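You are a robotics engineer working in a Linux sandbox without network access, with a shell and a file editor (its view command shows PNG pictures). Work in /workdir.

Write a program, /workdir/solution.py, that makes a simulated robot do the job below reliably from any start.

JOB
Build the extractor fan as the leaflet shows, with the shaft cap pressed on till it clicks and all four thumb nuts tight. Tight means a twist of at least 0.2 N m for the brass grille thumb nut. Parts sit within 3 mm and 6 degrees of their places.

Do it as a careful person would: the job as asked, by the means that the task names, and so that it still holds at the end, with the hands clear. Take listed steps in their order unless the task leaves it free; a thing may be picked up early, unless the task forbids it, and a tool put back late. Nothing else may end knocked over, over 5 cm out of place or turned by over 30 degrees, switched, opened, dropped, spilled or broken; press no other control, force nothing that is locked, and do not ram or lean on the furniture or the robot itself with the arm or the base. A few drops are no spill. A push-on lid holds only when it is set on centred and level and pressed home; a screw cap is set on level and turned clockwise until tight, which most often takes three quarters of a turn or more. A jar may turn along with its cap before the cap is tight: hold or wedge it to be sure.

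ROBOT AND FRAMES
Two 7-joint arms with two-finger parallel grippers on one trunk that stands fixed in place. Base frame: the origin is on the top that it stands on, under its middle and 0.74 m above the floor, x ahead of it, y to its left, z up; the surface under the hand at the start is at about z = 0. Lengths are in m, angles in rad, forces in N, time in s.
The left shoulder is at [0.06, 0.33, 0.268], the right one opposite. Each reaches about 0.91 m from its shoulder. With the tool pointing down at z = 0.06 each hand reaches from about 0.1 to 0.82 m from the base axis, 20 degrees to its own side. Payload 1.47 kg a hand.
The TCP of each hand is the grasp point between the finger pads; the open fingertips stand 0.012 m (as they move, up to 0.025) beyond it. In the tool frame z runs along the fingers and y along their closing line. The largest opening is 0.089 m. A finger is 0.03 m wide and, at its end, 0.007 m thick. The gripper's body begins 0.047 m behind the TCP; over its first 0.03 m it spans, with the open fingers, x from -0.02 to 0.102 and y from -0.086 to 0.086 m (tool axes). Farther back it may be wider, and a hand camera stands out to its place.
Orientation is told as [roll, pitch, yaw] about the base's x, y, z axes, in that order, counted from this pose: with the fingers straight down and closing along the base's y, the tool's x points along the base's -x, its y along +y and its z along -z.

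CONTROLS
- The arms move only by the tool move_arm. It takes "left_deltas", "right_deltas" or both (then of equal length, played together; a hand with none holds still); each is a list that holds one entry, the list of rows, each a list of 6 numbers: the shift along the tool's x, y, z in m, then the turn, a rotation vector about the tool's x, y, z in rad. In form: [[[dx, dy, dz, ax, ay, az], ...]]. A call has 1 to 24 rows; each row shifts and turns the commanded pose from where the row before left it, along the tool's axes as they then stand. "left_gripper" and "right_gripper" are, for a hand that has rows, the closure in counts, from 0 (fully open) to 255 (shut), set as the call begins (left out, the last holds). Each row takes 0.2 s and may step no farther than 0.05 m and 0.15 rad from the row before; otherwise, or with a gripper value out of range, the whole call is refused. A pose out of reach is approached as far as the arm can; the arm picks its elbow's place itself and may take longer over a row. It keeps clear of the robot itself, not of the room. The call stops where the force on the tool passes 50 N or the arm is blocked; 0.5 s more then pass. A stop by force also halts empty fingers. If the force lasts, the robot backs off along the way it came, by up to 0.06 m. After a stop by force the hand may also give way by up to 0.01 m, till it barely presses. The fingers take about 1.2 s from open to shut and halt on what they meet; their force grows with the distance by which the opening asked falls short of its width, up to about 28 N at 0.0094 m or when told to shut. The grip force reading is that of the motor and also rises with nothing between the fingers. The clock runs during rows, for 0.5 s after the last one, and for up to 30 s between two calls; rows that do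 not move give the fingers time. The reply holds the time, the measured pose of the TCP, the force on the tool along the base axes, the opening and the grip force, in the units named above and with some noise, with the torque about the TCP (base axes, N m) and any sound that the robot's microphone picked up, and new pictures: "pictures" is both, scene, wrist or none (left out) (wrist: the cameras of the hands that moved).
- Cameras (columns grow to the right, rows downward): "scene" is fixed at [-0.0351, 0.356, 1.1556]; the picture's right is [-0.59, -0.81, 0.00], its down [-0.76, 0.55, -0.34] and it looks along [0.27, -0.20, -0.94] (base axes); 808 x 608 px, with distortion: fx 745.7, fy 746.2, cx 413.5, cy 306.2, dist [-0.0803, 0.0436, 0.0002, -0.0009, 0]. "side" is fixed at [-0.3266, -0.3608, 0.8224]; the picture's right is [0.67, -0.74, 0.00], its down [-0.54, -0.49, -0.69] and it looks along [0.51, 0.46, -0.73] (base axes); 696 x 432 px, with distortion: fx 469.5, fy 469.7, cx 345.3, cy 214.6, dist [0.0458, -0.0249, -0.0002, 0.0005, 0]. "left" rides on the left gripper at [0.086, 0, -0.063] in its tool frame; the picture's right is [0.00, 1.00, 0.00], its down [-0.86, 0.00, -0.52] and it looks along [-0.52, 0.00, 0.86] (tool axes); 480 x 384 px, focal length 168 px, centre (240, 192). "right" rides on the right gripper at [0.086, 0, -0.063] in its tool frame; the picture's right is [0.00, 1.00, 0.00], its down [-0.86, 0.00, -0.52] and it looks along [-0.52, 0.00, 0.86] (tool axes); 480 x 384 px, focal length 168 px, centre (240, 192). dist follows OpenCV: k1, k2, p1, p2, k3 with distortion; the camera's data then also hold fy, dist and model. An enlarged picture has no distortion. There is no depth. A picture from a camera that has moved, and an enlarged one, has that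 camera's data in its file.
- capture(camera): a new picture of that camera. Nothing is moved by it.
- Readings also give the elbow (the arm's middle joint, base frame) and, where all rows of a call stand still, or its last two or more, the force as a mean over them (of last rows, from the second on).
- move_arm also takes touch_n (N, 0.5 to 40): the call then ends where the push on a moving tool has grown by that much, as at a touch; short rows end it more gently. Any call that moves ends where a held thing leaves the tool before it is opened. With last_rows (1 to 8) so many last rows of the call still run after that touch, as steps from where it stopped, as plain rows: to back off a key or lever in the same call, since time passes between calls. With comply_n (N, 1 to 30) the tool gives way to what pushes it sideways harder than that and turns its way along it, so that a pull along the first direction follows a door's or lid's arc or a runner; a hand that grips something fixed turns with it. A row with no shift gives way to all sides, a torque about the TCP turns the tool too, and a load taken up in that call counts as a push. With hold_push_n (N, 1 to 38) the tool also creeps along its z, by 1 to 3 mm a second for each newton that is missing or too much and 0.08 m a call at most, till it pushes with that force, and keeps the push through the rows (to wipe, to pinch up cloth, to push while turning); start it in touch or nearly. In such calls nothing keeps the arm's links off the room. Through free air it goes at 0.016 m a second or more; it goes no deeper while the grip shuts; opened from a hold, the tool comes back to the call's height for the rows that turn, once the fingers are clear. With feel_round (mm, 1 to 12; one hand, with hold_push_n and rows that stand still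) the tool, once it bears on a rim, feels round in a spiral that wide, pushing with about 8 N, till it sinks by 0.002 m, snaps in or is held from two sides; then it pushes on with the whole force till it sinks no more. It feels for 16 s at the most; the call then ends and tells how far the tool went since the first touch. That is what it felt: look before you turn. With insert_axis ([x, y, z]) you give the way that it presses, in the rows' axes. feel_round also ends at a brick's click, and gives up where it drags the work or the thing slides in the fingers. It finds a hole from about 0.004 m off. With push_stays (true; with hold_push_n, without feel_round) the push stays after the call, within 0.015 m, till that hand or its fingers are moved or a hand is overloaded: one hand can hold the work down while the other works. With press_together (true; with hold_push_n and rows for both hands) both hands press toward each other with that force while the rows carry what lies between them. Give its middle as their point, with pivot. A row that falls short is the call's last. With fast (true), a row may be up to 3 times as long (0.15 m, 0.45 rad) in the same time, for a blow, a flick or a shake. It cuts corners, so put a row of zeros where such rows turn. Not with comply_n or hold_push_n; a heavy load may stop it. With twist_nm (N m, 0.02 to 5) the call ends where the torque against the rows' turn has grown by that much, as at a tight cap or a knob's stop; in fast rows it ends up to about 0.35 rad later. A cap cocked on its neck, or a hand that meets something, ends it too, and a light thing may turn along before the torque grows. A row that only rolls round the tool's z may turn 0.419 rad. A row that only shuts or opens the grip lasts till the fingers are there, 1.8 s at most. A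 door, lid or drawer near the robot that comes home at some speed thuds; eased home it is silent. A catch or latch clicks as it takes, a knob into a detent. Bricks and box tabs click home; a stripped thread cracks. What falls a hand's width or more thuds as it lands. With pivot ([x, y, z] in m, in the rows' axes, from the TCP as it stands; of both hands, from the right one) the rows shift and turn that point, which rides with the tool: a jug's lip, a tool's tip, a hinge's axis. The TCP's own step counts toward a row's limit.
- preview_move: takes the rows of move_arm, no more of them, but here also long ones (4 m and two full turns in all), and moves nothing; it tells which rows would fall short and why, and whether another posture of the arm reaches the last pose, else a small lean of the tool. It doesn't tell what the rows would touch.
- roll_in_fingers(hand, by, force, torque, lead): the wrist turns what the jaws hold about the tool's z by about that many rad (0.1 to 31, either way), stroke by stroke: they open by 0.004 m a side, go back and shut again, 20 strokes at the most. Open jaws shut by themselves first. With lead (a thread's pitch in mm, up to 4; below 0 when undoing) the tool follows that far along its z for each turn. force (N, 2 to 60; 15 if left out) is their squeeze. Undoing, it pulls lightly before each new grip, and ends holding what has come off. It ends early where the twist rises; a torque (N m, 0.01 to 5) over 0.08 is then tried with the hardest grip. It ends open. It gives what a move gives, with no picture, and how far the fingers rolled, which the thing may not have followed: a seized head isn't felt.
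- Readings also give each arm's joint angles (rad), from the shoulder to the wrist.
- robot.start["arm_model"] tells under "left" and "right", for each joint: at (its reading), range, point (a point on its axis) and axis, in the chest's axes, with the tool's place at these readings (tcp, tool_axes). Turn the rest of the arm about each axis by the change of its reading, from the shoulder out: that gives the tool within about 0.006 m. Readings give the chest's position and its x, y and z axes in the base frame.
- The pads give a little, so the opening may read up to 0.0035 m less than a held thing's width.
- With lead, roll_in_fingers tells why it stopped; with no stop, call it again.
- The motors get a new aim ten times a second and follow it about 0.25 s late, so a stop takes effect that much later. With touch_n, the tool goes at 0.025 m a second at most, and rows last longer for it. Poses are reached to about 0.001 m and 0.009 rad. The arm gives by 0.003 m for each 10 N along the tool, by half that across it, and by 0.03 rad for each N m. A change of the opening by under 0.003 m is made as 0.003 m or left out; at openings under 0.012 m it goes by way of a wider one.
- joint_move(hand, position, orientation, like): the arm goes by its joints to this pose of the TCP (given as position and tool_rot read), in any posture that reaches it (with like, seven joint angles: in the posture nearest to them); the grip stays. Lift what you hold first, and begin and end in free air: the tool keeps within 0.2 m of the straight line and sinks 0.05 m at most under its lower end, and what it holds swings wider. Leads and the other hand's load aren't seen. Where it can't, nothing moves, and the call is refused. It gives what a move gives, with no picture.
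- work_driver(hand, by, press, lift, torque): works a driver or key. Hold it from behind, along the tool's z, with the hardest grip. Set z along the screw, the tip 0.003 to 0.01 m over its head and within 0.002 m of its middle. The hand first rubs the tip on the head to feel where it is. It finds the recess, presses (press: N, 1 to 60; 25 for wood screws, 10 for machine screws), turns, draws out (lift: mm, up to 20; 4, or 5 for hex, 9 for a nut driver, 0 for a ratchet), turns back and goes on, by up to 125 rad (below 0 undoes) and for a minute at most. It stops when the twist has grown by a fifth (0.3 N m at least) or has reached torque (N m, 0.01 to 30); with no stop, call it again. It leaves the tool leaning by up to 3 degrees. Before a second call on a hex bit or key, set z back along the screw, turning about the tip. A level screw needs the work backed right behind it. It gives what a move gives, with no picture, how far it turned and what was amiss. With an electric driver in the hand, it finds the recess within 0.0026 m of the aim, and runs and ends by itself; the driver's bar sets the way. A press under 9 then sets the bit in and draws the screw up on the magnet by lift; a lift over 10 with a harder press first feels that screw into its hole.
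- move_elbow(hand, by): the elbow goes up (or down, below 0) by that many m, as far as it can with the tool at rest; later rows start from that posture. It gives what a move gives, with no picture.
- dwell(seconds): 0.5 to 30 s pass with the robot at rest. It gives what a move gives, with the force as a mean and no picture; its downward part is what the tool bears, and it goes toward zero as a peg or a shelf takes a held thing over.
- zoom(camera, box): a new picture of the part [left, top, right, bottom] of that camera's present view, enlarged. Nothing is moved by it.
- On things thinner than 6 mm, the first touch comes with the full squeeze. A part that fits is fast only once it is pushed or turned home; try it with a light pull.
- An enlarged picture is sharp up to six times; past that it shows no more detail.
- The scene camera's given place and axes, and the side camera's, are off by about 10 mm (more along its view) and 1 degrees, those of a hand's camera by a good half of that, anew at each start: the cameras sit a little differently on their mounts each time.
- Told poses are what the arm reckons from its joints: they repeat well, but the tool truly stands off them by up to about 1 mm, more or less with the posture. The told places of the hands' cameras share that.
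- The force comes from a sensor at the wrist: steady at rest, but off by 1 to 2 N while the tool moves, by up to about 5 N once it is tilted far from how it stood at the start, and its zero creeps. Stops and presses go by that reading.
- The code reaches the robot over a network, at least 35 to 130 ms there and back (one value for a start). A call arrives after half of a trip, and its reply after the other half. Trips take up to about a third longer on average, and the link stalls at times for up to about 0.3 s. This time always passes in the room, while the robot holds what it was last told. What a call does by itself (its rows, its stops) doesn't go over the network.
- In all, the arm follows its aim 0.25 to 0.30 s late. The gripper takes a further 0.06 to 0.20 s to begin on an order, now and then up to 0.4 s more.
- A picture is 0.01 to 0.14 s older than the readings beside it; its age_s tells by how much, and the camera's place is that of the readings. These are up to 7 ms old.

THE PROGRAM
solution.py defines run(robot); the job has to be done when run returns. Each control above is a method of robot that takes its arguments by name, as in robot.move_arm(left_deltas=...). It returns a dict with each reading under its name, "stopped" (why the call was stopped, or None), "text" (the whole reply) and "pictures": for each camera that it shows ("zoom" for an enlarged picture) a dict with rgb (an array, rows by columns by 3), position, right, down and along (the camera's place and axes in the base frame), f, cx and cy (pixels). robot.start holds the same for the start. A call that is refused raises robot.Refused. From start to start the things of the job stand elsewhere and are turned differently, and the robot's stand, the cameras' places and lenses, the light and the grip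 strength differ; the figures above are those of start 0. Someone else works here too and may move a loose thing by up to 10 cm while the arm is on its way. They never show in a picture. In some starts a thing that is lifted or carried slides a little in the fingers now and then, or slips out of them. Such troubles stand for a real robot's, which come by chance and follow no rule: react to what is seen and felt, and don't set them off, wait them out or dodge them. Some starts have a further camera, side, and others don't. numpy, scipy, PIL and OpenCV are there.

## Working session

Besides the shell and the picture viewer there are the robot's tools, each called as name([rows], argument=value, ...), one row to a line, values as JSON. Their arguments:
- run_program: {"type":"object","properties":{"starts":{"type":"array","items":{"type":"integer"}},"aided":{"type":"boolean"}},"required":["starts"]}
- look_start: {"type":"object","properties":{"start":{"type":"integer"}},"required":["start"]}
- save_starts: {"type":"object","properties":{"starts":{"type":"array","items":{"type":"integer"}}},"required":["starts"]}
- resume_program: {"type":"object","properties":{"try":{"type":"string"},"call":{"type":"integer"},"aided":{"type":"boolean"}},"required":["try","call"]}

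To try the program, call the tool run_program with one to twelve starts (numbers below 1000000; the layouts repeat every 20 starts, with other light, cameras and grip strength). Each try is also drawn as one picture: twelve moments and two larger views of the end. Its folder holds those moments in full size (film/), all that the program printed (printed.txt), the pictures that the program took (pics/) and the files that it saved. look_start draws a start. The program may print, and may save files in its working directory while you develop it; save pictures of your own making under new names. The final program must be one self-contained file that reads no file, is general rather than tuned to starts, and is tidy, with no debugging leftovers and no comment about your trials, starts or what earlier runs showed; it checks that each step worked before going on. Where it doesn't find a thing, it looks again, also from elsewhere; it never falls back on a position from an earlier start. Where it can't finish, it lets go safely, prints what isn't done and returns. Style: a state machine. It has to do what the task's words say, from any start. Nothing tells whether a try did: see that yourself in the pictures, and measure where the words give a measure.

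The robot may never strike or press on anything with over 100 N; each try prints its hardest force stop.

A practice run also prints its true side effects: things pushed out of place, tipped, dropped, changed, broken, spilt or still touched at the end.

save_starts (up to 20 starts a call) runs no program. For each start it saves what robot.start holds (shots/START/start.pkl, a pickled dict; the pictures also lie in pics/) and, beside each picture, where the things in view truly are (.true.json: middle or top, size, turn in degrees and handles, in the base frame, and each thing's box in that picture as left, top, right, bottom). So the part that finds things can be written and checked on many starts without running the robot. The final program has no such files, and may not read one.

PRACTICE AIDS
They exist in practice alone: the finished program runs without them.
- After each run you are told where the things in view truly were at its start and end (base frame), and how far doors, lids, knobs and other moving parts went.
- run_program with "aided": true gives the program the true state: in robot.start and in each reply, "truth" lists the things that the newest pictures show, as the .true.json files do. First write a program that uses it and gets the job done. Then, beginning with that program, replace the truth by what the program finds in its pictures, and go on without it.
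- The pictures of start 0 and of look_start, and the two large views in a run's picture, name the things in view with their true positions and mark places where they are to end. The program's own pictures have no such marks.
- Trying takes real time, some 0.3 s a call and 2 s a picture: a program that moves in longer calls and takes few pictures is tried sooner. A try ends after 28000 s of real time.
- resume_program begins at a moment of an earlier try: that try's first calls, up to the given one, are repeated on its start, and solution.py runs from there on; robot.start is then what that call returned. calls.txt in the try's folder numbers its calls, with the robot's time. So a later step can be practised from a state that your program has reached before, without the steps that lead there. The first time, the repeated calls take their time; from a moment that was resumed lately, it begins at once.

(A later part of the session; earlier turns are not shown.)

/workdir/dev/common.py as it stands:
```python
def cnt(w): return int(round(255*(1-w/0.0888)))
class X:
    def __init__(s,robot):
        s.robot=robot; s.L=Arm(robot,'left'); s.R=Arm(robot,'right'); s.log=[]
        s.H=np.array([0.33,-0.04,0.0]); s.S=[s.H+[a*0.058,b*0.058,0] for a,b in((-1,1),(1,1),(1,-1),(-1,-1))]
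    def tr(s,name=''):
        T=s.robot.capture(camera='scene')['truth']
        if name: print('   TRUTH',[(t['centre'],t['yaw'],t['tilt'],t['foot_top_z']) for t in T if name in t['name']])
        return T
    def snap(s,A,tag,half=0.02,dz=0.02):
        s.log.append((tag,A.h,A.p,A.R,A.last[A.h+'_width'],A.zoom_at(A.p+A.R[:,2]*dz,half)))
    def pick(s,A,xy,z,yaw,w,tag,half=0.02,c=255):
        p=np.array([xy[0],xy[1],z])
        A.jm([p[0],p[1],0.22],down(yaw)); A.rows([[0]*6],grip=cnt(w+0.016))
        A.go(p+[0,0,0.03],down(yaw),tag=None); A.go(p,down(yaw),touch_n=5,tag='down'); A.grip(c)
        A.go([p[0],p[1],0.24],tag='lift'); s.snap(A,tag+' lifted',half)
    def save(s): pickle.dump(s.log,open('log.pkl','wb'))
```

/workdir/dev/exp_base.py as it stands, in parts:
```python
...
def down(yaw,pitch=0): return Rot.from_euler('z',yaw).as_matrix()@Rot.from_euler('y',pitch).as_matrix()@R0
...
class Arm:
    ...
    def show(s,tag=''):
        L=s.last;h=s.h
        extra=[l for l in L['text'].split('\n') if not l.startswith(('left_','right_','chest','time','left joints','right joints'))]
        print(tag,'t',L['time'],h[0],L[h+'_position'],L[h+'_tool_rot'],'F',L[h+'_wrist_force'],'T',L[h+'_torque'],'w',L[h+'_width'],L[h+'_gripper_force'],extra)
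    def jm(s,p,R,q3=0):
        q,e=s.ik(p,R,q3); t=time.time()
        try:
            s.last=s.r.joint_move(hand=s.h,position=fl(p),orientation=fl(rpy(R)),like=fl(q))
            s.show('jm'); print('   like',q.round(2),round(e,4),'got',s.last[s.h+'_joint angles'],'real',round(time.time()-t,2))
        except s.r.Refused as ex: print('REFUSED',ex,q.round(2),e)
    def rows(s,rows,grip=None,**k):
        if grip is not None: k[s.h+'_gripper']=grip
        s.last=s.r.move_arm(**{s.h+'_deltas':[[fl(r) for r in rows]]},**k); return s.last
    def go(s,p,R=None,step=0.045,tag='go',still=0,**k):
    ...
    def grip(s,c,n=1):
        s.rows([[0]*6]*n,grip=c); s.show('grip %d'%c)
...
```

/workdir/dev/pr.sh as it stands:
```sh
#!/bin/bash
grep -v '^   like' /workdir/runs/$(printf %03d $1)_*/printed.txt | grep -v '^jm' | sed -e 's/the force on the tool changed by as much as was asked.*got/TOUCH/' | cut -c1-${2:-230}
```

View /workdir/v/a.png

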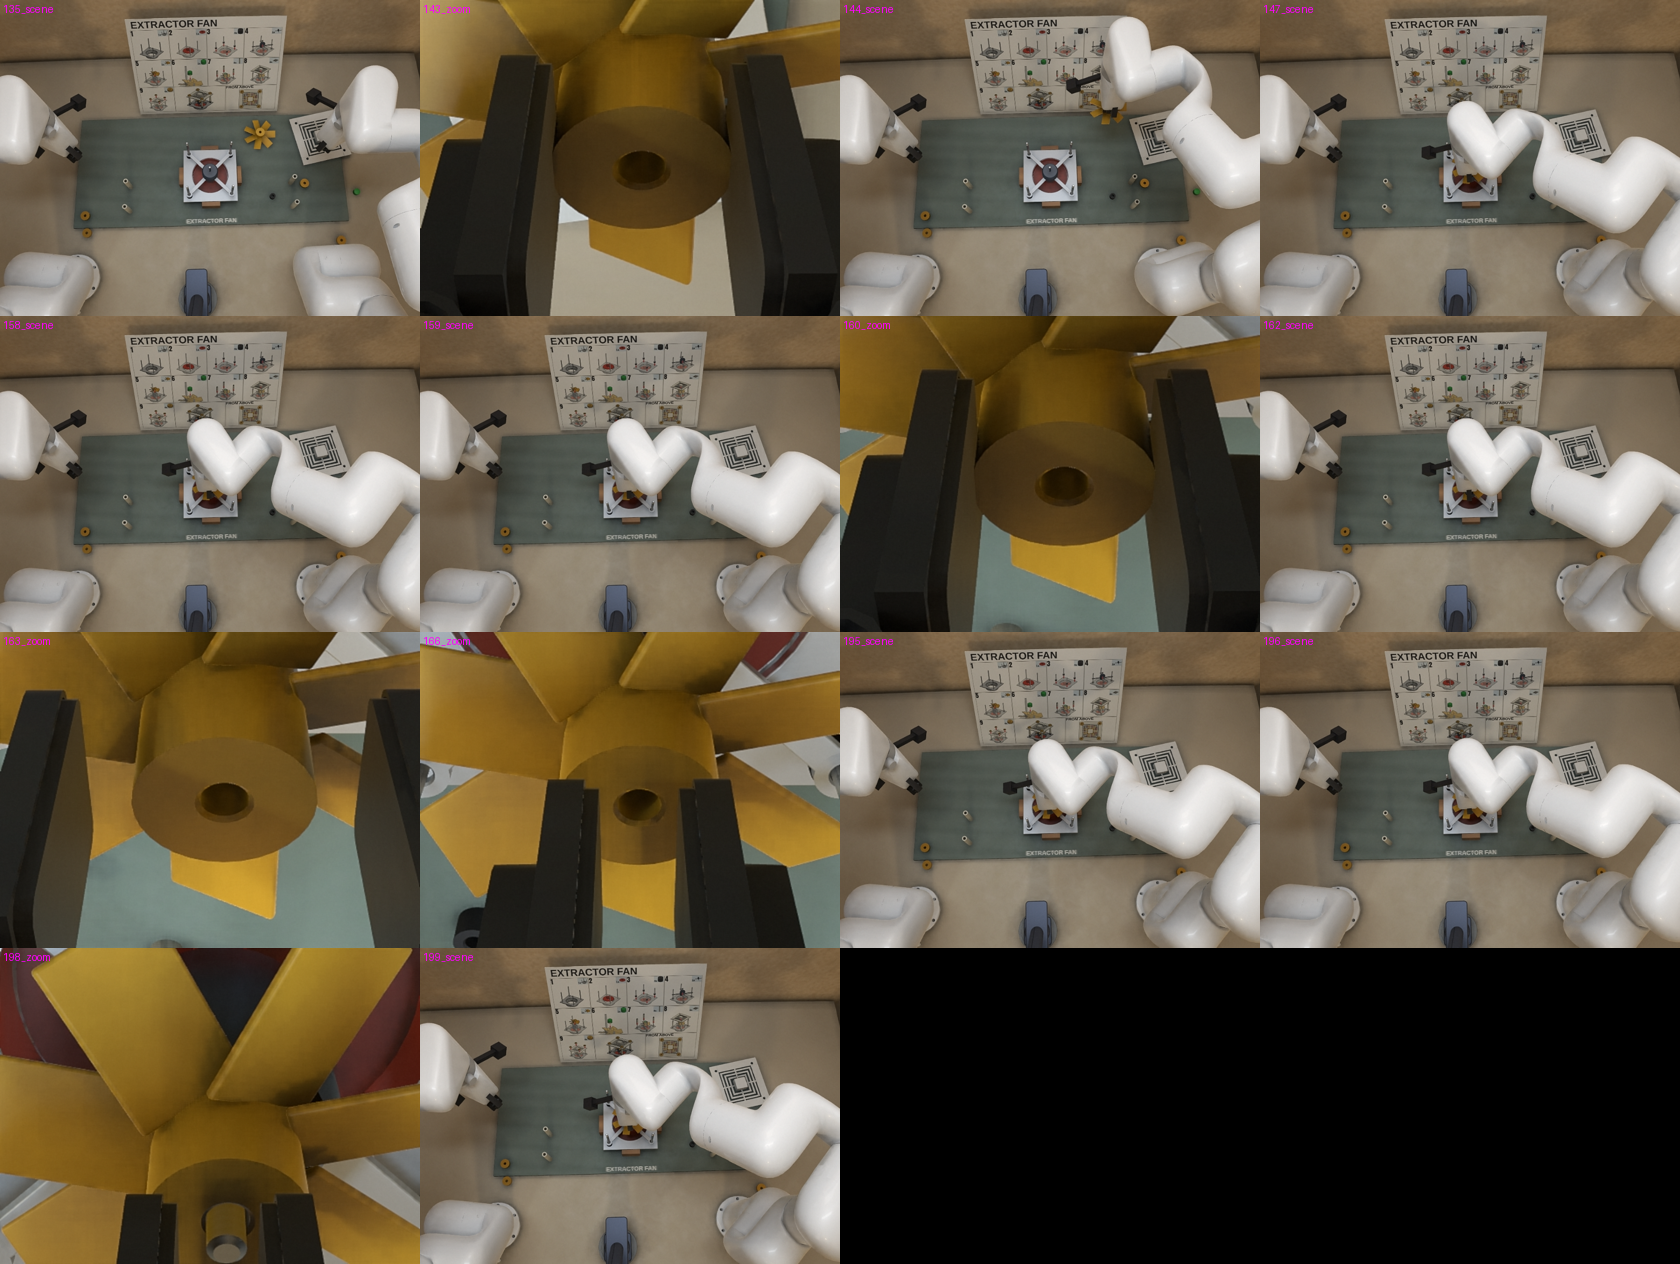

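```bash
cd /workdir
tail -5 runs/009_start3/calls.txt | cut -c1-200
cat > dev/e7.py <<'E'
def run(robot):
    x=X(robot); L,Rr,H,S=x.L,x.R,x.H,x.S
    Rr.go(H+[0,0,0.24],down(-1.57))
    x.pick(Rr,[0.278,-0.462],0.028,-3.14,0.018,'cap'); x.tr('cap')
    Rr.jm(H+[0.001,0.0015,0.24],down(-1.57)); Rr.go(H+[0.001,0.0015,0.16],down(-1.57)); x.snap(Rr,'cap above',0.025,0.03); x.tr('cap')
    Rr.go(H+[0.001,0.0015,0.13],down(-1.57),touch_n=2,step=0.003,tag='touch'); x.tr('cap')
    for i in range(16):
        Rr.rows([[0,0,0.0015,0,0,0],[0]*6,[0]*6]); Rr.show('press')
        if Rr.last['right_wrist_force'][2]>32: break
    x.snap(Rr,'cap pressed'); x.tr('cap')
    Rr.rows([[0,0,-0.012,0,0,0]]); Rr.show('back')
    for i in range(3):
        Rr.rows([[0,0,-0.001,0,0,0],[0]*6,[0]*6]); Rr.show('pull')
        if Rr.last['right_wrist_force'][2]<-3: break
    Rr.grip(cnt(0.03)); Rr.go(H+[0,0,0.17]); x.snap(Rr,'cap on',0.03,0.05); Rr.go(H+[0,0,0.26]); x.tr('cap')
    def sleeve(A,xy,yaw,s,yaw2):
        p=np.array([xy[0],xy[1],0.009+0.047+0.025])
        A.jm([p[0],p[1],0.22],down(yaw)); A.rows([[0]*6],grip=cnt(0.03))
        A.go(p+[0,0,0.03],down(yaw),tag=None); A.go(p,down(yaw),touch_n=5,tag=None); A.grip(255)
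        A.go([p[0],p[1],0.26],tag=None)
        p=S[s]+[0,0,0.151+0.072+0.006]
        A.jm(p+[0,0,0.03],down(yaw2)); A.go(p,down(yaw2),tag=None)
        A.rows([[0,0,(A.p[2]-0.125)/4,0,0,0]]*4,touch_n=6); A.show('PUT sleeve')
        A.grip(cnt(0.026)); A.go([p[0],p[1],0.26],tag=None)
    sleeve(Rr,[0.31,-0.27],-1.57,2,-1.57); sleeve(Rr,[0.24,-0.27],-3.14,3,-1.57)
    Rr.jm([0.35,-0.33,0.25],down(-2.5))
    sleeve(L,[0.31,0.19],1.57,1,1.57); sleeve(L,[0.24,0.19],3.14,0,1.57)
    L.jm([0.35,0.3,0.25],down(2.5)); x.tr('sleeve')
    x.pick(Rr,[0.449,-0.372],0.009+0.006+0.025,np.radians(12-90),0.033,'grille',0.1)
    Rr.jm(H+[0,0,0.24],down(-1.57)); Rr.go(H+[0,0,0.19],down(-1.57)); Rr.go(H+[0,0,0.15],touch_n=5,step=0.01,tag='grille'); Rr.grip(cnt(0.045)); Rr.go(H+[0,0,0.24]); x.tr('grille')
    x.pick(Rr,[0.305,-0.309],0.009+0.005+0.025,-3.14,0.026,'nut')
    Rr.jm(S[2]+[0,0,0.24],down(-1.57)); Rr.go(S[2]+[0,0,0.19],down(-1.57)); Rr.go(S[2]+[0,0,0.16],touch_n=3,step=0.005,tag='nut'); x.tr('nut')
    x.save()
    print('CALLS so far')
    for i in range(4):
        t=time.time()
        Rr.last=robot.roll_in_fingers(hand='right',by=31,force=15,torque=0.3,lead=1.0); Rr.show('roll'); print('real',time.time()-t); x.tr('nut'); x.snap(Rr,'nut',0.03)
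        if 'twist' in Rr.last['text'] and i>1: break
    x.save()
E
cat dev/exp_base.py dev/common.py dev/e7.py > solution.py
```

```text
165 224.2 s capture
166 224.4 s capture
167 225.6 s move_arm
168 225.7 s zoom
169 225.8 s capture
```

resume_program(try="009_start3", call=167, aided=true)

```text
start 3: the program ran to its end; ended at 557 s after 122 calls; force stops 0; side effects: none; picture: runs/010_start3/film.png
truly, at the start (base frame, m): red draft flap middle [0.455, 0.12, 0.02], turned -90.0 degrees; fan motor middle [0.512, 0.323, 0.047], turned 27.0 degrees; yellow impeller middle [0.46, -0.19, 0.022], turned -90.0 degrees; white fan grille middle [0.449, -0.372, 0.019], turned 12.0 degrees; rubber grommet middle [0.515, -0.021, 0.015], turned 113.0 degrees; cream spacer sleeve middle [0.31, 0.19, 0.045], turned -90.0 degrees; rubber grommet middle [0.137, 0.129, 0.006], turned -180.0 degrees; cream spacer sleeve middle [0.24, 0.19, 0.045], turned -90.0 degrees; rubber grommet middle [0.348, -0.165, 0.015], turned -161.0 degrees; cream spacer sleeve middle [0.31, -0.27, 0.045], turned -90.0 degrees; rubber grommet middle [0.213, -0.211, 0.015], turned -52.0 degrees; cream spacer sleeve middle [0.24, -0.27, 0.045], turned -90.0 degrees; green shaft cap middle [0.278, -0.462, 0.008], turned -125.0 degrees; brass grille thumb nut middle [0.181, 0.309, 0.007], turned 122.0 degrees; brass grille thumb nut middle [0.228, 0.314, 0.016], turned 81.0 degrees; brass grille thumb nut middle [0.305, -0.309, 0.016], turned -141.0 degrees
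truly, at the end (base frame, m): red draft flap middle [0.331, -0.039, 0.03], turned -91.0 degrees; fan motor middle [0.332, -0.039, 0.082], turned -1.0 degrees; yellow impeller middle [0.332, -0.039, 0.1], turned -90.0 degrees; white fan grille middle [0.331, -0.039, 0.143], turned -1.0 degrees; rubber grommet middle [0.389, 0.018, 0.051], turned -160.0 degrees; cream spacer sleeve middle [0.389, 0.018, 0.097], turned -90.0 degrees; rubber grommet middle [0.273, 0.02, 0.051], turned 71.0 degrees; cream spacer sleeve middle [0.274, 0.019, 0.097], turned 178.0 degrees; rubber grommet middle [0.388, -0.098, 0.051], turned -143.0 degrees; cream spacer sleeve middle [0.388, -0.098, 0.097], turned -90.0 degrees; rubber grommet middle [0.272, -0.214, 0.015], turned -22.0 degrees; cream spacer sleeve middle [0.272, -0.097, 0.097], turned -1.0 degrees; green shaft cap middle [0.332, -0.039, 0.121], turned -29.0 degrees; brass grille thumb nut middle [0.181, 0.309, 0.007], turned 122.0 degrees; brass grille thumb nut middle [0.229, 0.315, 0.016], turned 81.0 degrees; brass grille thumb nut middle [0.388, -0.098, 0.145], turned -71.0 degrees
02, 2.726, 0.002, 1.237, 0.086] real 1.77
down t 391.5 r [0.305, -0.3094, 0.0387] [0.0, 0.0, 3.142] F [0.4, 0.7, -0.3] T [-0.1, 0.07, 0.0] w 0.0419 0.0 []
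grip 255 t 393.0 r [0.305, -0.3089, 0.0388] [-0.002, 0.0, -3.135] F [0.3, 0.7, -0.1] T [-0.03, 0.05, 0.0] w 0.0251 27.8 []
lift t 394.7 r [0.3039, -0.3084, 0.2397] [0.0, 0.0, -3.135] F [0.4, 0.6, -0.3] T [-0.09, 0.07, 0.0] w 0.0251 28.1 []
jm t 397.8 r [0.3881, -0.0983, 0.2399] [-0.002, 0.005, -1.569] F [0.5, 0.3, -0.2] T [-0.05, 0.08, 0.0] w 0.0251 28.3 []
   like [ 0.62 -0.23  0.    2.25  0.    1.12 -0.96] 0.0 got [0.567, -0.234, 0.042, 2.253, 0.016, 1.122, -0.972] real 3.03
go t 398.9 r [0.3875, -0.0985, 0.1901] [-0.002, -0.003, -1.569] F [0.4, 0.8, -0.6] T [-0.12, 0.07, -0.01] w 0.0251 28.4 []
nut t 400.7 r [0.3886, -0.0983, 0.1734] [-0.002, -0.003, -1.569] F [0.6, 1.0, 0.6] T [-0.08, 0.04, 0.0] w 0.0251 28.4 ["stopped in row 6 (right hand): the force on the tool changed by as much as was asked; the commanded pose now lies on the row's line, as far along as the tool got"]
   TRUTH [([0.181, 0.309, 0.007], 122.0, 0, [0.0, 0.014]), ([0.229, 0.315, 0.016], 81.0, 0, [0.009, 0.023]), ([0.388, -0.097, 0.151], -53.0, 0, [0.144, 0.158]), ([0.141, -0.399, 0.007], -2.0, 0, [0.0, 0.014])]
CALLS so far
roll t 467.2 r [0.3885, -0.0973, 0.1692] [-0.002, 0.006, 1.038] F [0.4, 0.5, 0.0] T [-0.08, 0.06, -0.01] w 0.038 0.1 ['fingers rolled: 19.373', 'strokes: 7']
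real 198.0916805267334
   TRUTH [([0.181, 0.309, 0.007], 122.0, 0, [0.0, 0.014]), ([0.229, 0.315, 0.016], 81.0, 0, [0.009, 0.023]), ([0.388, -0.097, 0.148], -85.0, 0, [0.141, 0.155]), ([0.141, -0.399, 0.007], -2.0, 0, [0.0, 0.014])]
roll t 530.5 r [0.3885, -0.0983, 0.167] [0.005, 0.003, 1.03] F [0.2, 0.4, -0.3] T [-0.07, 0.04, -0.02] w 0.038 0.0 ['fingers rolled: 15.708', 'strokes: 6']
real 191.922842502594
   TRUTH [([0.181, 0.309, 0.007], 122.0, 0, [0.0, 0.014]), ([0.229, 0.315, 0.016], 81.0, 0, [0.009, 0.023]), ([0.388, -0.098, 0.145], 91.0, 0, [0.138, 0.152]), ([0.141, -0.399, 0.007], -2.0, 0, [0.0, 0.014])]
roll t 556.8 r [0.3881, -0.0978, 0.1659] [0.007, -0.002, 2.302] F [0.0, 0.5, -0.4] T [-0.08, 0.01, -0.01] w 0.038 0.1 ['fingers rolled: 2.391', 'strokes: 3', 'stopped: the twist at the wrist rose to the torque asked for']
real 79.85497307777405
   TRUTH [([0.181, 0.309, 0.007], 122.0, 0, [0.0, 0.014]), ([0.229, 0.315, 0.016], 81.0, 0, [0.009, 0.023]), ([0.388, -0.098, 0.145], -71.0, 0, [0.138, 0.152]), ([0.141, -0.399, 0.007], -2.0, 0, [0.0, 0.014])]
```

```bash
cd /workdir && bash dev/pr.sh 10 600
```

```text
go t 227.7 r [0.3298, -0.0402, 0.2394] [0.002, 0.0, -1.571] F [0.2, 0.5, 0.5] T [-0.08, 0.03, -0.01] w 0.0116 0.1 []
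down t 235.1 r [0.2777, -0.4621, 0.0275] [-0.002, 0.005, 3.136] F [0.2, 0.7, 0.1] T [-0.1, 0.02, 0.0] w 0.0343 0.2 []
grip 255 t 236.6 r [0.2777, -0.462, 0.0274] [-0.002, 0.005, 3.136] F [0.4, 0.6, 0.2] T [-0.1, 0.05, -0.01] w 0.0182 28.2 []
lift t 238.3 r [0.2787, -0.462, 0.24] [-0.002, 0.005, 3.136] F [0.3, 0.4, 0.3] T [-0.05, 0.03, -0.01] w 0.0182 27.9 []
   TRUTH [([0.279, -0.462, 0.22], -124.0, 0, [0.213, 0.228])]
go t 243.8 r [0.331, -0.0371, 0.1599] [0.0, 0.003, -1.564] F [-0.1, 0.6, 0.3] T [-0.09, -0.03, -0.01] w 0.0182 27.1 []
   TRUTH [([0.331, -0.037, 0.14], -32.0, 0, [0.133, 0.148])]
touch t 246.1 r [0.3313, -0.0376, 0.1463] [-0.002, 0.002, -1.572] F [0.5, 0.2, 0.5] T [-0.09, 0.08, 0.0] w 0.0182 28.8 ["stopped in row 7 (right hand): TOUCH"]
   TRUTH [([0.331, -0.037, 0.126], -32.0, 0, [0.119, 0.134])]
press t 247.6 r [0.3314, -0.0376, 0.1463] [0.0, 0.002, -1.572] F [0.2, -0.5, 3.0] T [-0.11, 0.09, 0.0] w 0.0182 27.5 []
press t 248.9 r [0.3314, -0.0378, 0.146] [-0.002, 0.0, -1.572] F [-1.6, -2.3, 7.3] T [-0.15, 0.13, -0.01] w 0.0182 28.3 []
press t 250.2 r [0.3313, -0.0382, 0.1423] [-0.002, 0.002, -1.572] F [-0.1, -0.2, 2.7] T [-0.1, 0.06, -0.01] w 0.0182 28.0 []
press t 251.5 r [0.3314, -0.038, 0.1422] [-0.002, 0.0, -1.572] F [-1.3, -3.1, 5.9] T [-0.16, 0.08, -0.01] w 0.0182 28.5 []
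press t 252.8 r [0.3315, -0.0381, 0.1422] [0.0, 0.002, -1.572] F [-2.0, -2.2, 7.6] T [-0.13, 0.08, -0.01] w 0.0182 28.0 []
press t 254.1 r [0.3315, -0.0381, 0.1421] [0.0, 0.002, -1.572] F [-2.8, -3.1, 9.7] T [-0.15, 0.12, -0.01] w 0.0182 28.1 []
press t 255.4 r [0.3315, -0.038, 0.1421] [0.0, 0.002, -1.572] F [-4.5, -4.6, 13.9] T [-0.2, 0.15, -0.01] w 0.0182 27.9 []
press t 256.7 r [0.3316, -0.038, 0.1419] [0.0, 0.002, -1.572] F [-5.1, -5.5, 16.0] T [-0.23, 0.2, -0.01] w 0.0182 27.8 []
press t 258.0 r [0.3315, -0.0385, 0.141] [-0.002, 0.0, -1.574] F [-6.4, -8.8, 19.3] T [-0.26, 0.2, -0.02] w 0.0182 27.8 ['heard: snap']
press t 259.3 r [0.3316, -0.0383, 0.1406] [-0.002, 0.0, -1.574] F [-7.0, -9.2, 20.7] T [-0.27, 0.21, -0.03] w 0.0175 27.8 []
press t 260.6 r [0.3312, -0.0376, 0.139] [0.0, 0.004, -1.572] F [-7.3, -7.4, 21.2] T [-0.24, 0.2, -0.03] w 0.0175 28.1 []
press t 261.9 r [0.3315, -0.0372, 0.1383] [0.0, 0.002, -1.574] F [-7.6, -7.9, 22.0] T [-0.25, 0.2, -0.05] w 0.0175 27.8 []
press t 263.2 r [0.3316, -0.0372, 0.1383] [0.0, 0.002, -1.574] F [-8.6, -9.5, 25.1] T [-0.25, 0.23, -0.04] w 0.0175 27.7 []
press t 264.6 r [0.3316, -0.0371, 0.1383] [0.0, 0.002, -1.574] F [-10.2, -11.1, 29.5] T [-0.32, 0.27, -0.04] w 0.0175 28.0 []
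press t 265.9 r [0.3317, -0.0371, 0.1383] [0.0, 0.002, -1.574] F [-11.1, -12.1, 31.7] T [-0.33, 0.29, -0.04] w 0.0175 27.7 []
press t 267.2 r [0.3317, -0.0371, 0.1382] [0.0, 0.004, -1.573] F [-12.1, -11.3, 35.1] T [-0.36, 0.36, -0.05] w 0.0175 28.3 []
   TRUTH [([0.331, -0.038, 0.121], -29.0, 0, [0.114, 0.129])]
back t 268.4 r [0.3317, -0.0372, 0.1383] [0.0, 0.005, -1.573] F [-2.5, -1.0, 9.0] T [-0.1, 0.12, -0.04] w 0.0175 27.9 []
pull t 269.7 r [0.3317, -0.0372, 0.1383] [0.0, 0.005, -1.573] F [-1.6, -0.2, 6.7] T [-0.06, 0.1, -0.04] w 0.0175 27.5 []
pull t 271.0 r [0.3317, -0.0371, 0.1383] [0.0, 0.004, -1.573] F [-1.2, -1.6, 5.4] T [-0.08, 0.09, -0.03] w 0.0175 28.1 []
pull t 272.3 r [0.3316, -0.0373, 0.1383] [0.002, 0.005, -1.573] F [-0.2, 2.9, 2.7] T [0.02, 0.04, -0.02] w 0.0175 28.0 []
grip 169 t 273.6 r [0.3313, -0.0373, 0.1374] [0.0, -0.003, -1.572] F [0.2, 0.8, 0.0] T [-0.12, 0.04, -0.01] w 0.0297 0.0 []
go t 274.7 r [0.3304, -0.0409, 0.1701] [-0.002, 0.003, -1.573] F [0.4, 0.8, 0.0] T [-0.13, 0.06, -0.01] w 0.0297 0.1 []
go t 276.0 r [0.3294, -0.0399, 0.2595] [0.0, 0.003, -1.573] F [0.2, 1.0, 0.8] T [-0.16, 0.03, -0.02] w 0.0297 0.2 []
   TRUTH [([0.332, -0.038, 0.121], -29.0, 0, [0.114, 0.129])]
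grip 255 t 283.3 r [0.3102, -0.2702, 0.0807] [0.0, 0.0, -1.573] F [0.3, 0.3, 0.1] T [-0.04, 0.05, -0.01] w 0.0129 27.7 []
PUT sleeve t 293.9 r [0.3878, -0.0979, 0.1327] [0.0, 0.002, -1.564] F [0.8, -0.1, 1.2] T [-0.11, 0.04, 0.0] w 0.0129 28.0 ["stopped in row 4 (right hand): TOUCH"]
grip 180 t 295.0 r [0.388, -0.0969, 0.1327] [0.0, 0.0, -1.564] F [0.0, 0.9, 0.3] T [-0.13, -0.01, 0.0] w 0.0261 0.1 []
grip 255 t 304.9 r [0.2403, -0.2701, 0.081] [0.0, 0.0, -3.14] F [0.5, 0.6, 0.3] T [-0.07, 0.06, -0.01] w 0.0129 27.9 []
PUT sleeve t 315.4 r [0.2719, -0.0971, 0.125] [0.0, -0.002, -1.569] F [0.8, 1.0, 0.5] T [-0.13, 0.05, -0.01] w 0.0129 28.0 []
grip 180 t 316.7 r [0.2718, -0.0971, 0.125] [0.0, -0.002, -1.569] F [0.4, 1.0, 0.3] T [-0.14, 0.07, 0.0] w 0.0261 0.1 []
grip 255 t 328.6 l [0.3104, 0.1902, 0.0813] [-0.005, 0.0, 1.571] F [0.1, 0.5, 0.4] T [-0.08, 0.01, 0.02] w 0.0129 27.8 []
PUT sleeve t 339.2 l [0.3884, 0.0174, 0.1331] [0.0, 0.0, 1.571] F [0.5, 1.3, 1.6] T [-0.11, 0.0, 0.01] w 0.0129 28.2 ["stopped in row 4 (left hand): TOUCH"]
grip 180 t 340.6 l [0.3881, 0.0173, 0.1328] [0.0, 0.0, 1.571] F [0.1, 0.6, 0.6] T [-0.08, 0.03, 0.01] w 0.0261 0.0 []
grip 255 t 350.8 l [0.2405, 0.1897, 0.0807] [-0.003, -0.002, 3.14] F [0.1, 1.3, 0.6] T [-0.06, 0.01, 0.02] w 0.0129 27.9 []
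PUT sleeve t 360.4 l [0.2721, 0.0181, 0.1325] [0.0, -0.005, 1.569] F [0.1, 1.1, 1.3] T [-0.11, 0.03, 0.01] w 0.0129 28.6 ["stopped in row 4 (left hand): TOUCH"]
grip 180 t 361.7 l [0.2721, 0.0181, 0.1324] [0.0, -0.005, 1.569] F [0.2, 0.8, 0.7] T [-0.13, 0.02, 0.01] w 0.0261 0.1 []
   TRUTH [([0.388, 0.019, 0.097], -89.0, 0, [0.061, 0.133]), ([0.272, 0.019, 0.097], 179.0, 0, [0.061, 0.133]), ([0.389, -0.096, 0.097], -89.0, 0, [0.061, 0.133]), ([0.273, -0.097, 0.097], 0.0, 0, [0.061, 0.133])]
down t 372.4 r [0.4493, -0.3724, 0.04] [0.0, 0.004, -1.361] F [0.5, 0.7, 0.2] T [-0.11, 0.08, -0.01] w 0.0488 0.0 []
grip 255 t 373.9 r [0.4494, -0.3723, 0.0401] [0.002, 0.004, -1.361] F [0.3, 1.0, 0.4] T [-0.1, 0.01, 0.02] w 0.034 27.5 []
lift t 375.6 r [0.4478, -0.3714, 0.2399] [0.005, 0.002, -1.36] F [0.6, 0.7, -1.0] T [-0.1, 0.1, -0.01] w 0.034 28.0 []
go t 379.2 r [0.3302, -0.0401, 0.1902] [0.004, 0.0, -1.572] F [0.3, 0.8, -0.5] T [-0.12, 0.05, -0.01] w 0.034 27.7 []
grille t 381.4 r [0.3305, -0.0398, 0.1643] [0.002, 0.002, -1.572] F [0.4, 0.2, 0.7] T [0.03, 0.1, 0.01] w 0.034 27.6 ["stopped in row 5 (right hand): TOUCH"]
grip 126 t 382.6 r [0.3301, -0.0408, 0.1643] [0.002, 0.002, -1.572] F [0.7, 0.5, 0.1] T [-0.08, 0.11, -0.01] w 0.0452 0.0 []
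go t 383.8 r [0.33, -0.0393, 0.2402] [0.002, 0.002, -1.572] F [0.3, 0.5, 0.3] T [-0.08, 0.05, 0.0] w 0.0452 0.2 []
   TRUTH [([0.33, -0.039, 0.143], 0.0, 0, [0.133, 0.153]), ([0.181, 0.309, 0.007], 122.0, 0, [0.0, 0.014]), ([0.229, 0.315, 0.016], 81.0, 0, [0.009, 0.023]), ([0.306, -0.308, 0.016], -141.0, 0, [0.009, 0.023]), ([0.141, -0.399, 0.007], -2.0, 0, [0.0, 0.014])]
down t 391.5 r [0.305, -0.3094, 0.0387] [0.0, 0.0, 3.142] F [0.4, 0.7, -0.3] T [-0.1, 0.07, 0.0] w 0.0419 0.0 []
grip 255 t 393.0 r [0.305, -0.3089, 0.0388] [-0.002, 0.0, -3.135] F [0.3, 0.7, -0.1] T [-0.03, 0.05, 0.0] w 0.0251 27.8 []
lift t 394.7 r [0.3039, -0.3084, 0.2397] [0.0, 0.0, -3.135] F [0.4, 0.6, -0.3] T [-0.09, 0.07, 0.0] w 0.0251 28.1 []
go t 398.9 r [0.3875, -0.0985, 0.1901] [-0.002, -0.003, -1.569] F [0.4, 0.8, -0.6] T [-0.12, 0.07, -0.01] w 0.0251 28.4 []
nut t 400.7 r [0.3886, -0.0983, 0.1734] [-0.002, -0.003, -1.569] F [0.6, 1.0, 0.6] T [-0.08, 0.04, 0.0] w 0.0251 28.4 ["stopped in row 6 (right hand): TOUCH"]
   TRUTH [([0.181, 0.309, 0.007], 122.0, 0, [0.0, 0.014]), ([0.229, 0.315, 0.016], 81.0, 0, [0.009, 0.023]), ([0.388, -0.097, 0.151], -53.0, 0, [0.144, 0.158]), ([0.141, -0.399, 0.007], -2.0, 0, [0.0, 0.014])]
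CALLS so far
roll t 467.2 r [0.3885, -0.0973, 0.1692] [-0.002, 0.006, 1.038] F [0.4, 0.5, 0.0] T [-0.08, 0.06, -0.01] w 0.038 0.1 ['fingers rolled: 19.373', 'strokes: 7']
real 198.0916805267334
   TRUTH [([0.181, 0.309, 0.007], 122.0, 0, [0.0, 0.014]), ([0.229, 0.315, 0.016], 81.0, 0, [0.009, 0.023]), ([0.388, -0.097, 0.148], -85.0, 0, [0.141, 0.155]), ([0.141, -0.399, 0.007], -2.0, 0, [0.0, 0.014])]
roll t 530.5 r [0.3885, -0.0983, 0.167] [0.005, 0.003, 1.03] F [0.2, 0.4, -0.3] T [-0.07, 0.04, -0.02] w 0.038 0.0 ['fingers rolled: 15.708', 'strokes: 6']
real 191.922842502594
   TRUTH [([0.181, 0.309, 0.007], 122.0, 0, [0.0, 0.014]), ([0.229, 0.315, 0.016], 81.0, 0, [0.009, 0.023]), ([0.388, -0.098, 0.145], 91.0, 0, [0.138, 0.152]), ([0.141, -0.399, 0.007], -2.0, 0, [0.0, 0.014])]
roll t 556.8 r [0.3881, -0.0978, 0.1659] [0.007, -0.002, 2.302] F [0.0, 0.5, -0.4] T [-0.08, 0.01, -0.01] w 0.038 0.1 ['fingers rolled: 2.391', 'strokes: 3', 'stopped: the twist at the wrist rose to the torque asked for']
real 79.85497307777405
   TRUTH [([0.181, 0.309, 0.007], 122.0, 0, [0.0, 0.014]), ([0.229, 0.315, 0.016], 81.0, 0, [0.009, 0.023]), ([0.388, -0.098, 0.145], -71.0, 0, [0.138, 0.152]), ([0.141, -0.399, 0.007], -2.0, 0, [0.0, 0.014])]
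```

```bash
cd /workdir
grep -n "roll_in" runs/010_start3/calls.txt; sed -n 274,282p runs/010_start3/calls.txt; nproc; free -g | head -2
cat > dev/e8.py <<'E'
def run(robot):
    x=X(robot); L,Rr,H,S=x.L,x.R,x.H,x.S
    q=lambda: Rr.last['right_joint angles']
    def spin(a,grip,dz=0.,step=0.419,**k):
        n=int(np.ceil(abs(a)/step)); t=time.time()
        Rr.rows([[0]*6]+[[0,0,dz/n,0,0,a/n]]*n,grip=grip,**k); Rr.show('spin %.2f'%a); print('   q',q(),'real',round(time.time()-t,1))
    print(q())
    spin(-(q()[6]+2.85),cnt(0.036)); print('   TR',Rr.last.get('truth') is None)
    for i in range(5):
        spin(5.7,255,dz=5.7/6.283*0.001,twist_nm=0.1); x.tr('nut')
        spin(-5.7,cnt(0.034),fast=i%2==1,step=0.419 if i%2==0 else 0.45)
    try: Rr.rows([[0,0,0,0,0,0.6],[0,0,0,0,0,-0.6]],fast=True)
    except robot.Refused as e: print(e)
    spin(5.7,255,dz=5.7/6.283*0.001,twist_nm=0.1); x.tr('nut')
    spin(-5.7,cnt(0.034))
    spin(5.0,255,dz=5.0/6.283*0.001,twist_nm=0.1,step=0.25); x.tr('nut')
    for i in range(14):
        spin(0.05,255)
    x.tr('nut')
E
cat dev/exp_base.py dev/common.py dev/e8.py > solution.py
```

```text
281:281 467.2 s roll_in_fingers
284:284 530.5 s roll_in_fingers
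287:287 556.8 s roll_in_fingers
274 393.0 s move_arm
275 394.7 s move_arm
276 394.8 s zoom
277 397.8 s joint_move
278 398.9 s move_arm
279 400.7 s move_arm
280 400.8 s capture
281 467.2 s roll_in_fingers
282 467.4 s capture
2
               total        used        free      shared  buff/cache   available
Mem:               3           0           3           0           0           3
```

resume_program(try="010_start3", call=280, aided=true)

```text
start 3: the program ran to its end; ended at 476 s after 37 calls; force stops 0; side effects: none; picture: runs/011_start3/film.png
truly, at the start (base frame, m): red draft flap middle [0.455, 0.12, 0.02], turned -90.0 degrees; fan motor middle [0.512, 0.323, 0.047], turned 27.0 degrees; yellow impeller middle [0.46, -0.19, 0.022], turned -90.0 degrees; white fan grille middle [0.449, -0.372, 0.019], turned 12.0 degrees; rubber grommet middle [0.515, -0.021, 0.015], turned 113.0 degrees; cream spacer sleeve middle [0.31, 0.19, 0.045], turned -90.0 degrees; rubber grommet middle [0.137, 0.129, 0.006], turned -180.0 degrees; cream spacer sleeve middle [0.24, 0.19, 0.045], turned -90.0 degrees; rubber grommet middle [0.348, -0.165, 0.015], turned -161.0 degrees; cream spacer sleeve middle [0.31, -0.27, 0.045], turned -90.0 degrees; rubber grommet middle [0.213, -0.211, 0.015], turned -52.0 degrees; cream spacer sleeve middle [0.24, -0.27, 0.045], turned -90.0 degrees; green shaft cap middle [0.278, -0.462, 0.008], turned -125.0 degrees; brass grille thumb nut middle [0.181, 0.309, 0.007], turned 122.0 degrees; brass grille thumb nut middle [0.228, 0.314, 0.016], turned 81.0 degrees; brass grille thumb nut middle [0.305, -0.309, 0.016], turned -141.0 degrees
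truly, at the end (base frame, m): red draft flap middle [0.331, -0.039, 0.03], turned -90.0 degrees; fan motor middle [0.331, -0.038, 0.083], turned 0.0 degrees; yellow impeller middle [0.332, -0.038, 0.1], turned -90.0 degrees; white fan grille middle [0.331, -0.039, 0.143], turned 0.0 degrees; cream spacer sleeve middle [0.389, 0.019, 0.097], turned -89.0 degrees; rubber grommet middle [0.273, 0.02, 0.051], turned 72.0 degrees; cream spacer sleeve middle [0.273, 0.019, 0.097], turned -175.0 degrees; rubber grommet middle [0.388, -0.097, 0.051], turned -142.0 degrees; cream spacer sleeve middle [0.389, -0.097, 0.097], turned -89.0 degrees; rubber grommet middle [0.272, -0.214, 0.015], turned -22.0 degrees; cream spacer sleeve middle [0.272, -0.096, 0.097], turned -1.0 degrees; green shaft cap middle [0.331, -0.038, 0.121], turned -31.0 degrees; brass grille thumb nut middle [0.181, 0.309, 0.007], turned 122.0 degrees; brass grille thumb nut middle [0.229, 0.315, 0.016], turned 81.0 degrees; brass grille thumb nut middle [0.337, -0.265, 0.016], turned -162.0 degrees; brass grille thumb nut middle [0.141, -0.399, 0.007], turned -2.0 degrees
0.215, -0.574, 0.487, 2.702, 0.302, 0.984, 1.995] real 0.8
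spin 0.05 t 463.6 r [0.3477, -0.2478, 0.1625] [0.002, 0.009, 1.126] F [-0.2, 0.5, 0.1] T [-0.08, -0.02, -0.02] w 0.0 22.8 []
   q [-0.227, -0.576, 0.497, 2.702, 0.309, 0.986, 2.042] real 0.9
spin 0.05 t 464.7 r [0.3477, -0.2477, 0.1625] [0.002, 0.009, 1.079] F [-0.1, 0.6, 0.0] T [-0.08, -0.01, -0.01] w 0.0 23.0 []
   q [-0.236, -0.578, 0.506, 2.702, 0.316, 0.99, 2.082] real 0.8
spin 0.05 t 465.8 r [0.3478, -0.2476, 0.1625] [0.002, 0.009, 1.031] F [0.1, 0.4, -0.2] T [-0.07, 0.02, -0.01] w 0.0 23.2 []
   q [-0.246, -0.581, 0.515, 2.702, 0.323, 0.991, 2.124] real 0.8
spin 0.05 t 466.9 r [0.3478, -0.2476, 0.1624] [0.002, 0.009, 0.981] F [0.2, 0.7, -0.3] T [-0.11, 0.03, -0.01] w 0.0 22.3 []
   q [-0.255, -0.583, 0.525, 2.7, 0.33, 0.993, 2.168] real 0.8
spin 0.05 t 468.0 r [0.3478, -0.2477, 0.1623] [0.002, 0.009, 0.928] F [0.4, 0.5, -0.3] T [-0.07, 0.07, -0.01] w 0.0 22.9 []
   q [-0.267, -0.586, 0.534, 2.7, 0.337, 0.995, 2.215] real 0.8
spin 0.05 t 469.1 r [0.3478, -0.2476, 0.1622] [0.002, 0.009, 0.882] F [0.2, 0.5, -0.5] T [-0.08, 0.02, -0.01] w 0.0 22.7 []
   q [-0.276, -0.588, 0.543, 2.7, 0.344, 0.997, 2.255] real 0.8
spin 0.05 t 470.2 r [0.3478, -0.2476, 0.1631] [0.002, 0.009, 0.827] F [0.2, 0.5, -0.6] T [-0.08, 0.03, -0.02] w 0.0 22.4 []
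   q [-0.286, -0.593, 0.552, 2.697, 0.351, 1.002, 2.302] real 0.8
spin 0.05 t 471.3 r [0.3477, -0.2476, 0.1629] [-0.005, 0.005, 0.777] F [-0.1, 0.8, -0.4] T [-0.12, 0.0, -0.02] w 0.0 22.9 []
   q [-0.295, -0.604, 0.564, 2.704, 0.361, 0.998, 2.349] real 0.8
spin 0.05 t 472.4 r [0.3476, -0.2477, 0.1627] [-0.005, 0.003, 0.726] F [0.2, 0.4, -0.2] T [-0.05, 0.04, -0.02] w 0.0 22.9 []
   q [-0.304, -0.607, 0.572, 2.704, 0.368, 1.0, 2.393] real 0.8
spin 0.05 t 473.5 r [0.3475, -0.2478, 0.1626] [-0.007, 0.005, 0.679] F [0.0, 0.8, -0.3] T [-0.12, 0.01, -0.01] w 0.0 22.5 []
   q [-0.314, -0.611, 0.583, 2.704, 0.375, 1.002, 2.435] real 0.8
spin 0.05 t 474.6 r [0.3474, -0.2478, 0.1623] [-0.005, 0.005, 0.628] F [0.1, 0.4, -0.3] T [-0.07, 0.03, -0.01] w 0.0 22.8 []
   q [-0.325, -0.614, 0.593, 2.702, 0.382, 1.004, 2.478] real 0.8
spin 0.05 t 475.8 r [0.3474, -0.2478, 0.1622] [-0.005, 0.005, 0.576] F [-0.1, 0.4, -0.3] T [-0.06, -0.01, -0.01] w 0.0 22.5 []
   q [-0.335, -0.618, 0.602, 2.702, 0.389, 1.007, 2.524] real 0.8
   TRUTH [([0.181, 0.309, 0.007], 122.0, 0, [0.0, 0.014]), ([0.229, 0.315, 0.016], 81.0, 0, [0.009, 0.023]), ([0.337, -0.265, 0.016], -162.0, 0, [0.009, 0.023])]
```

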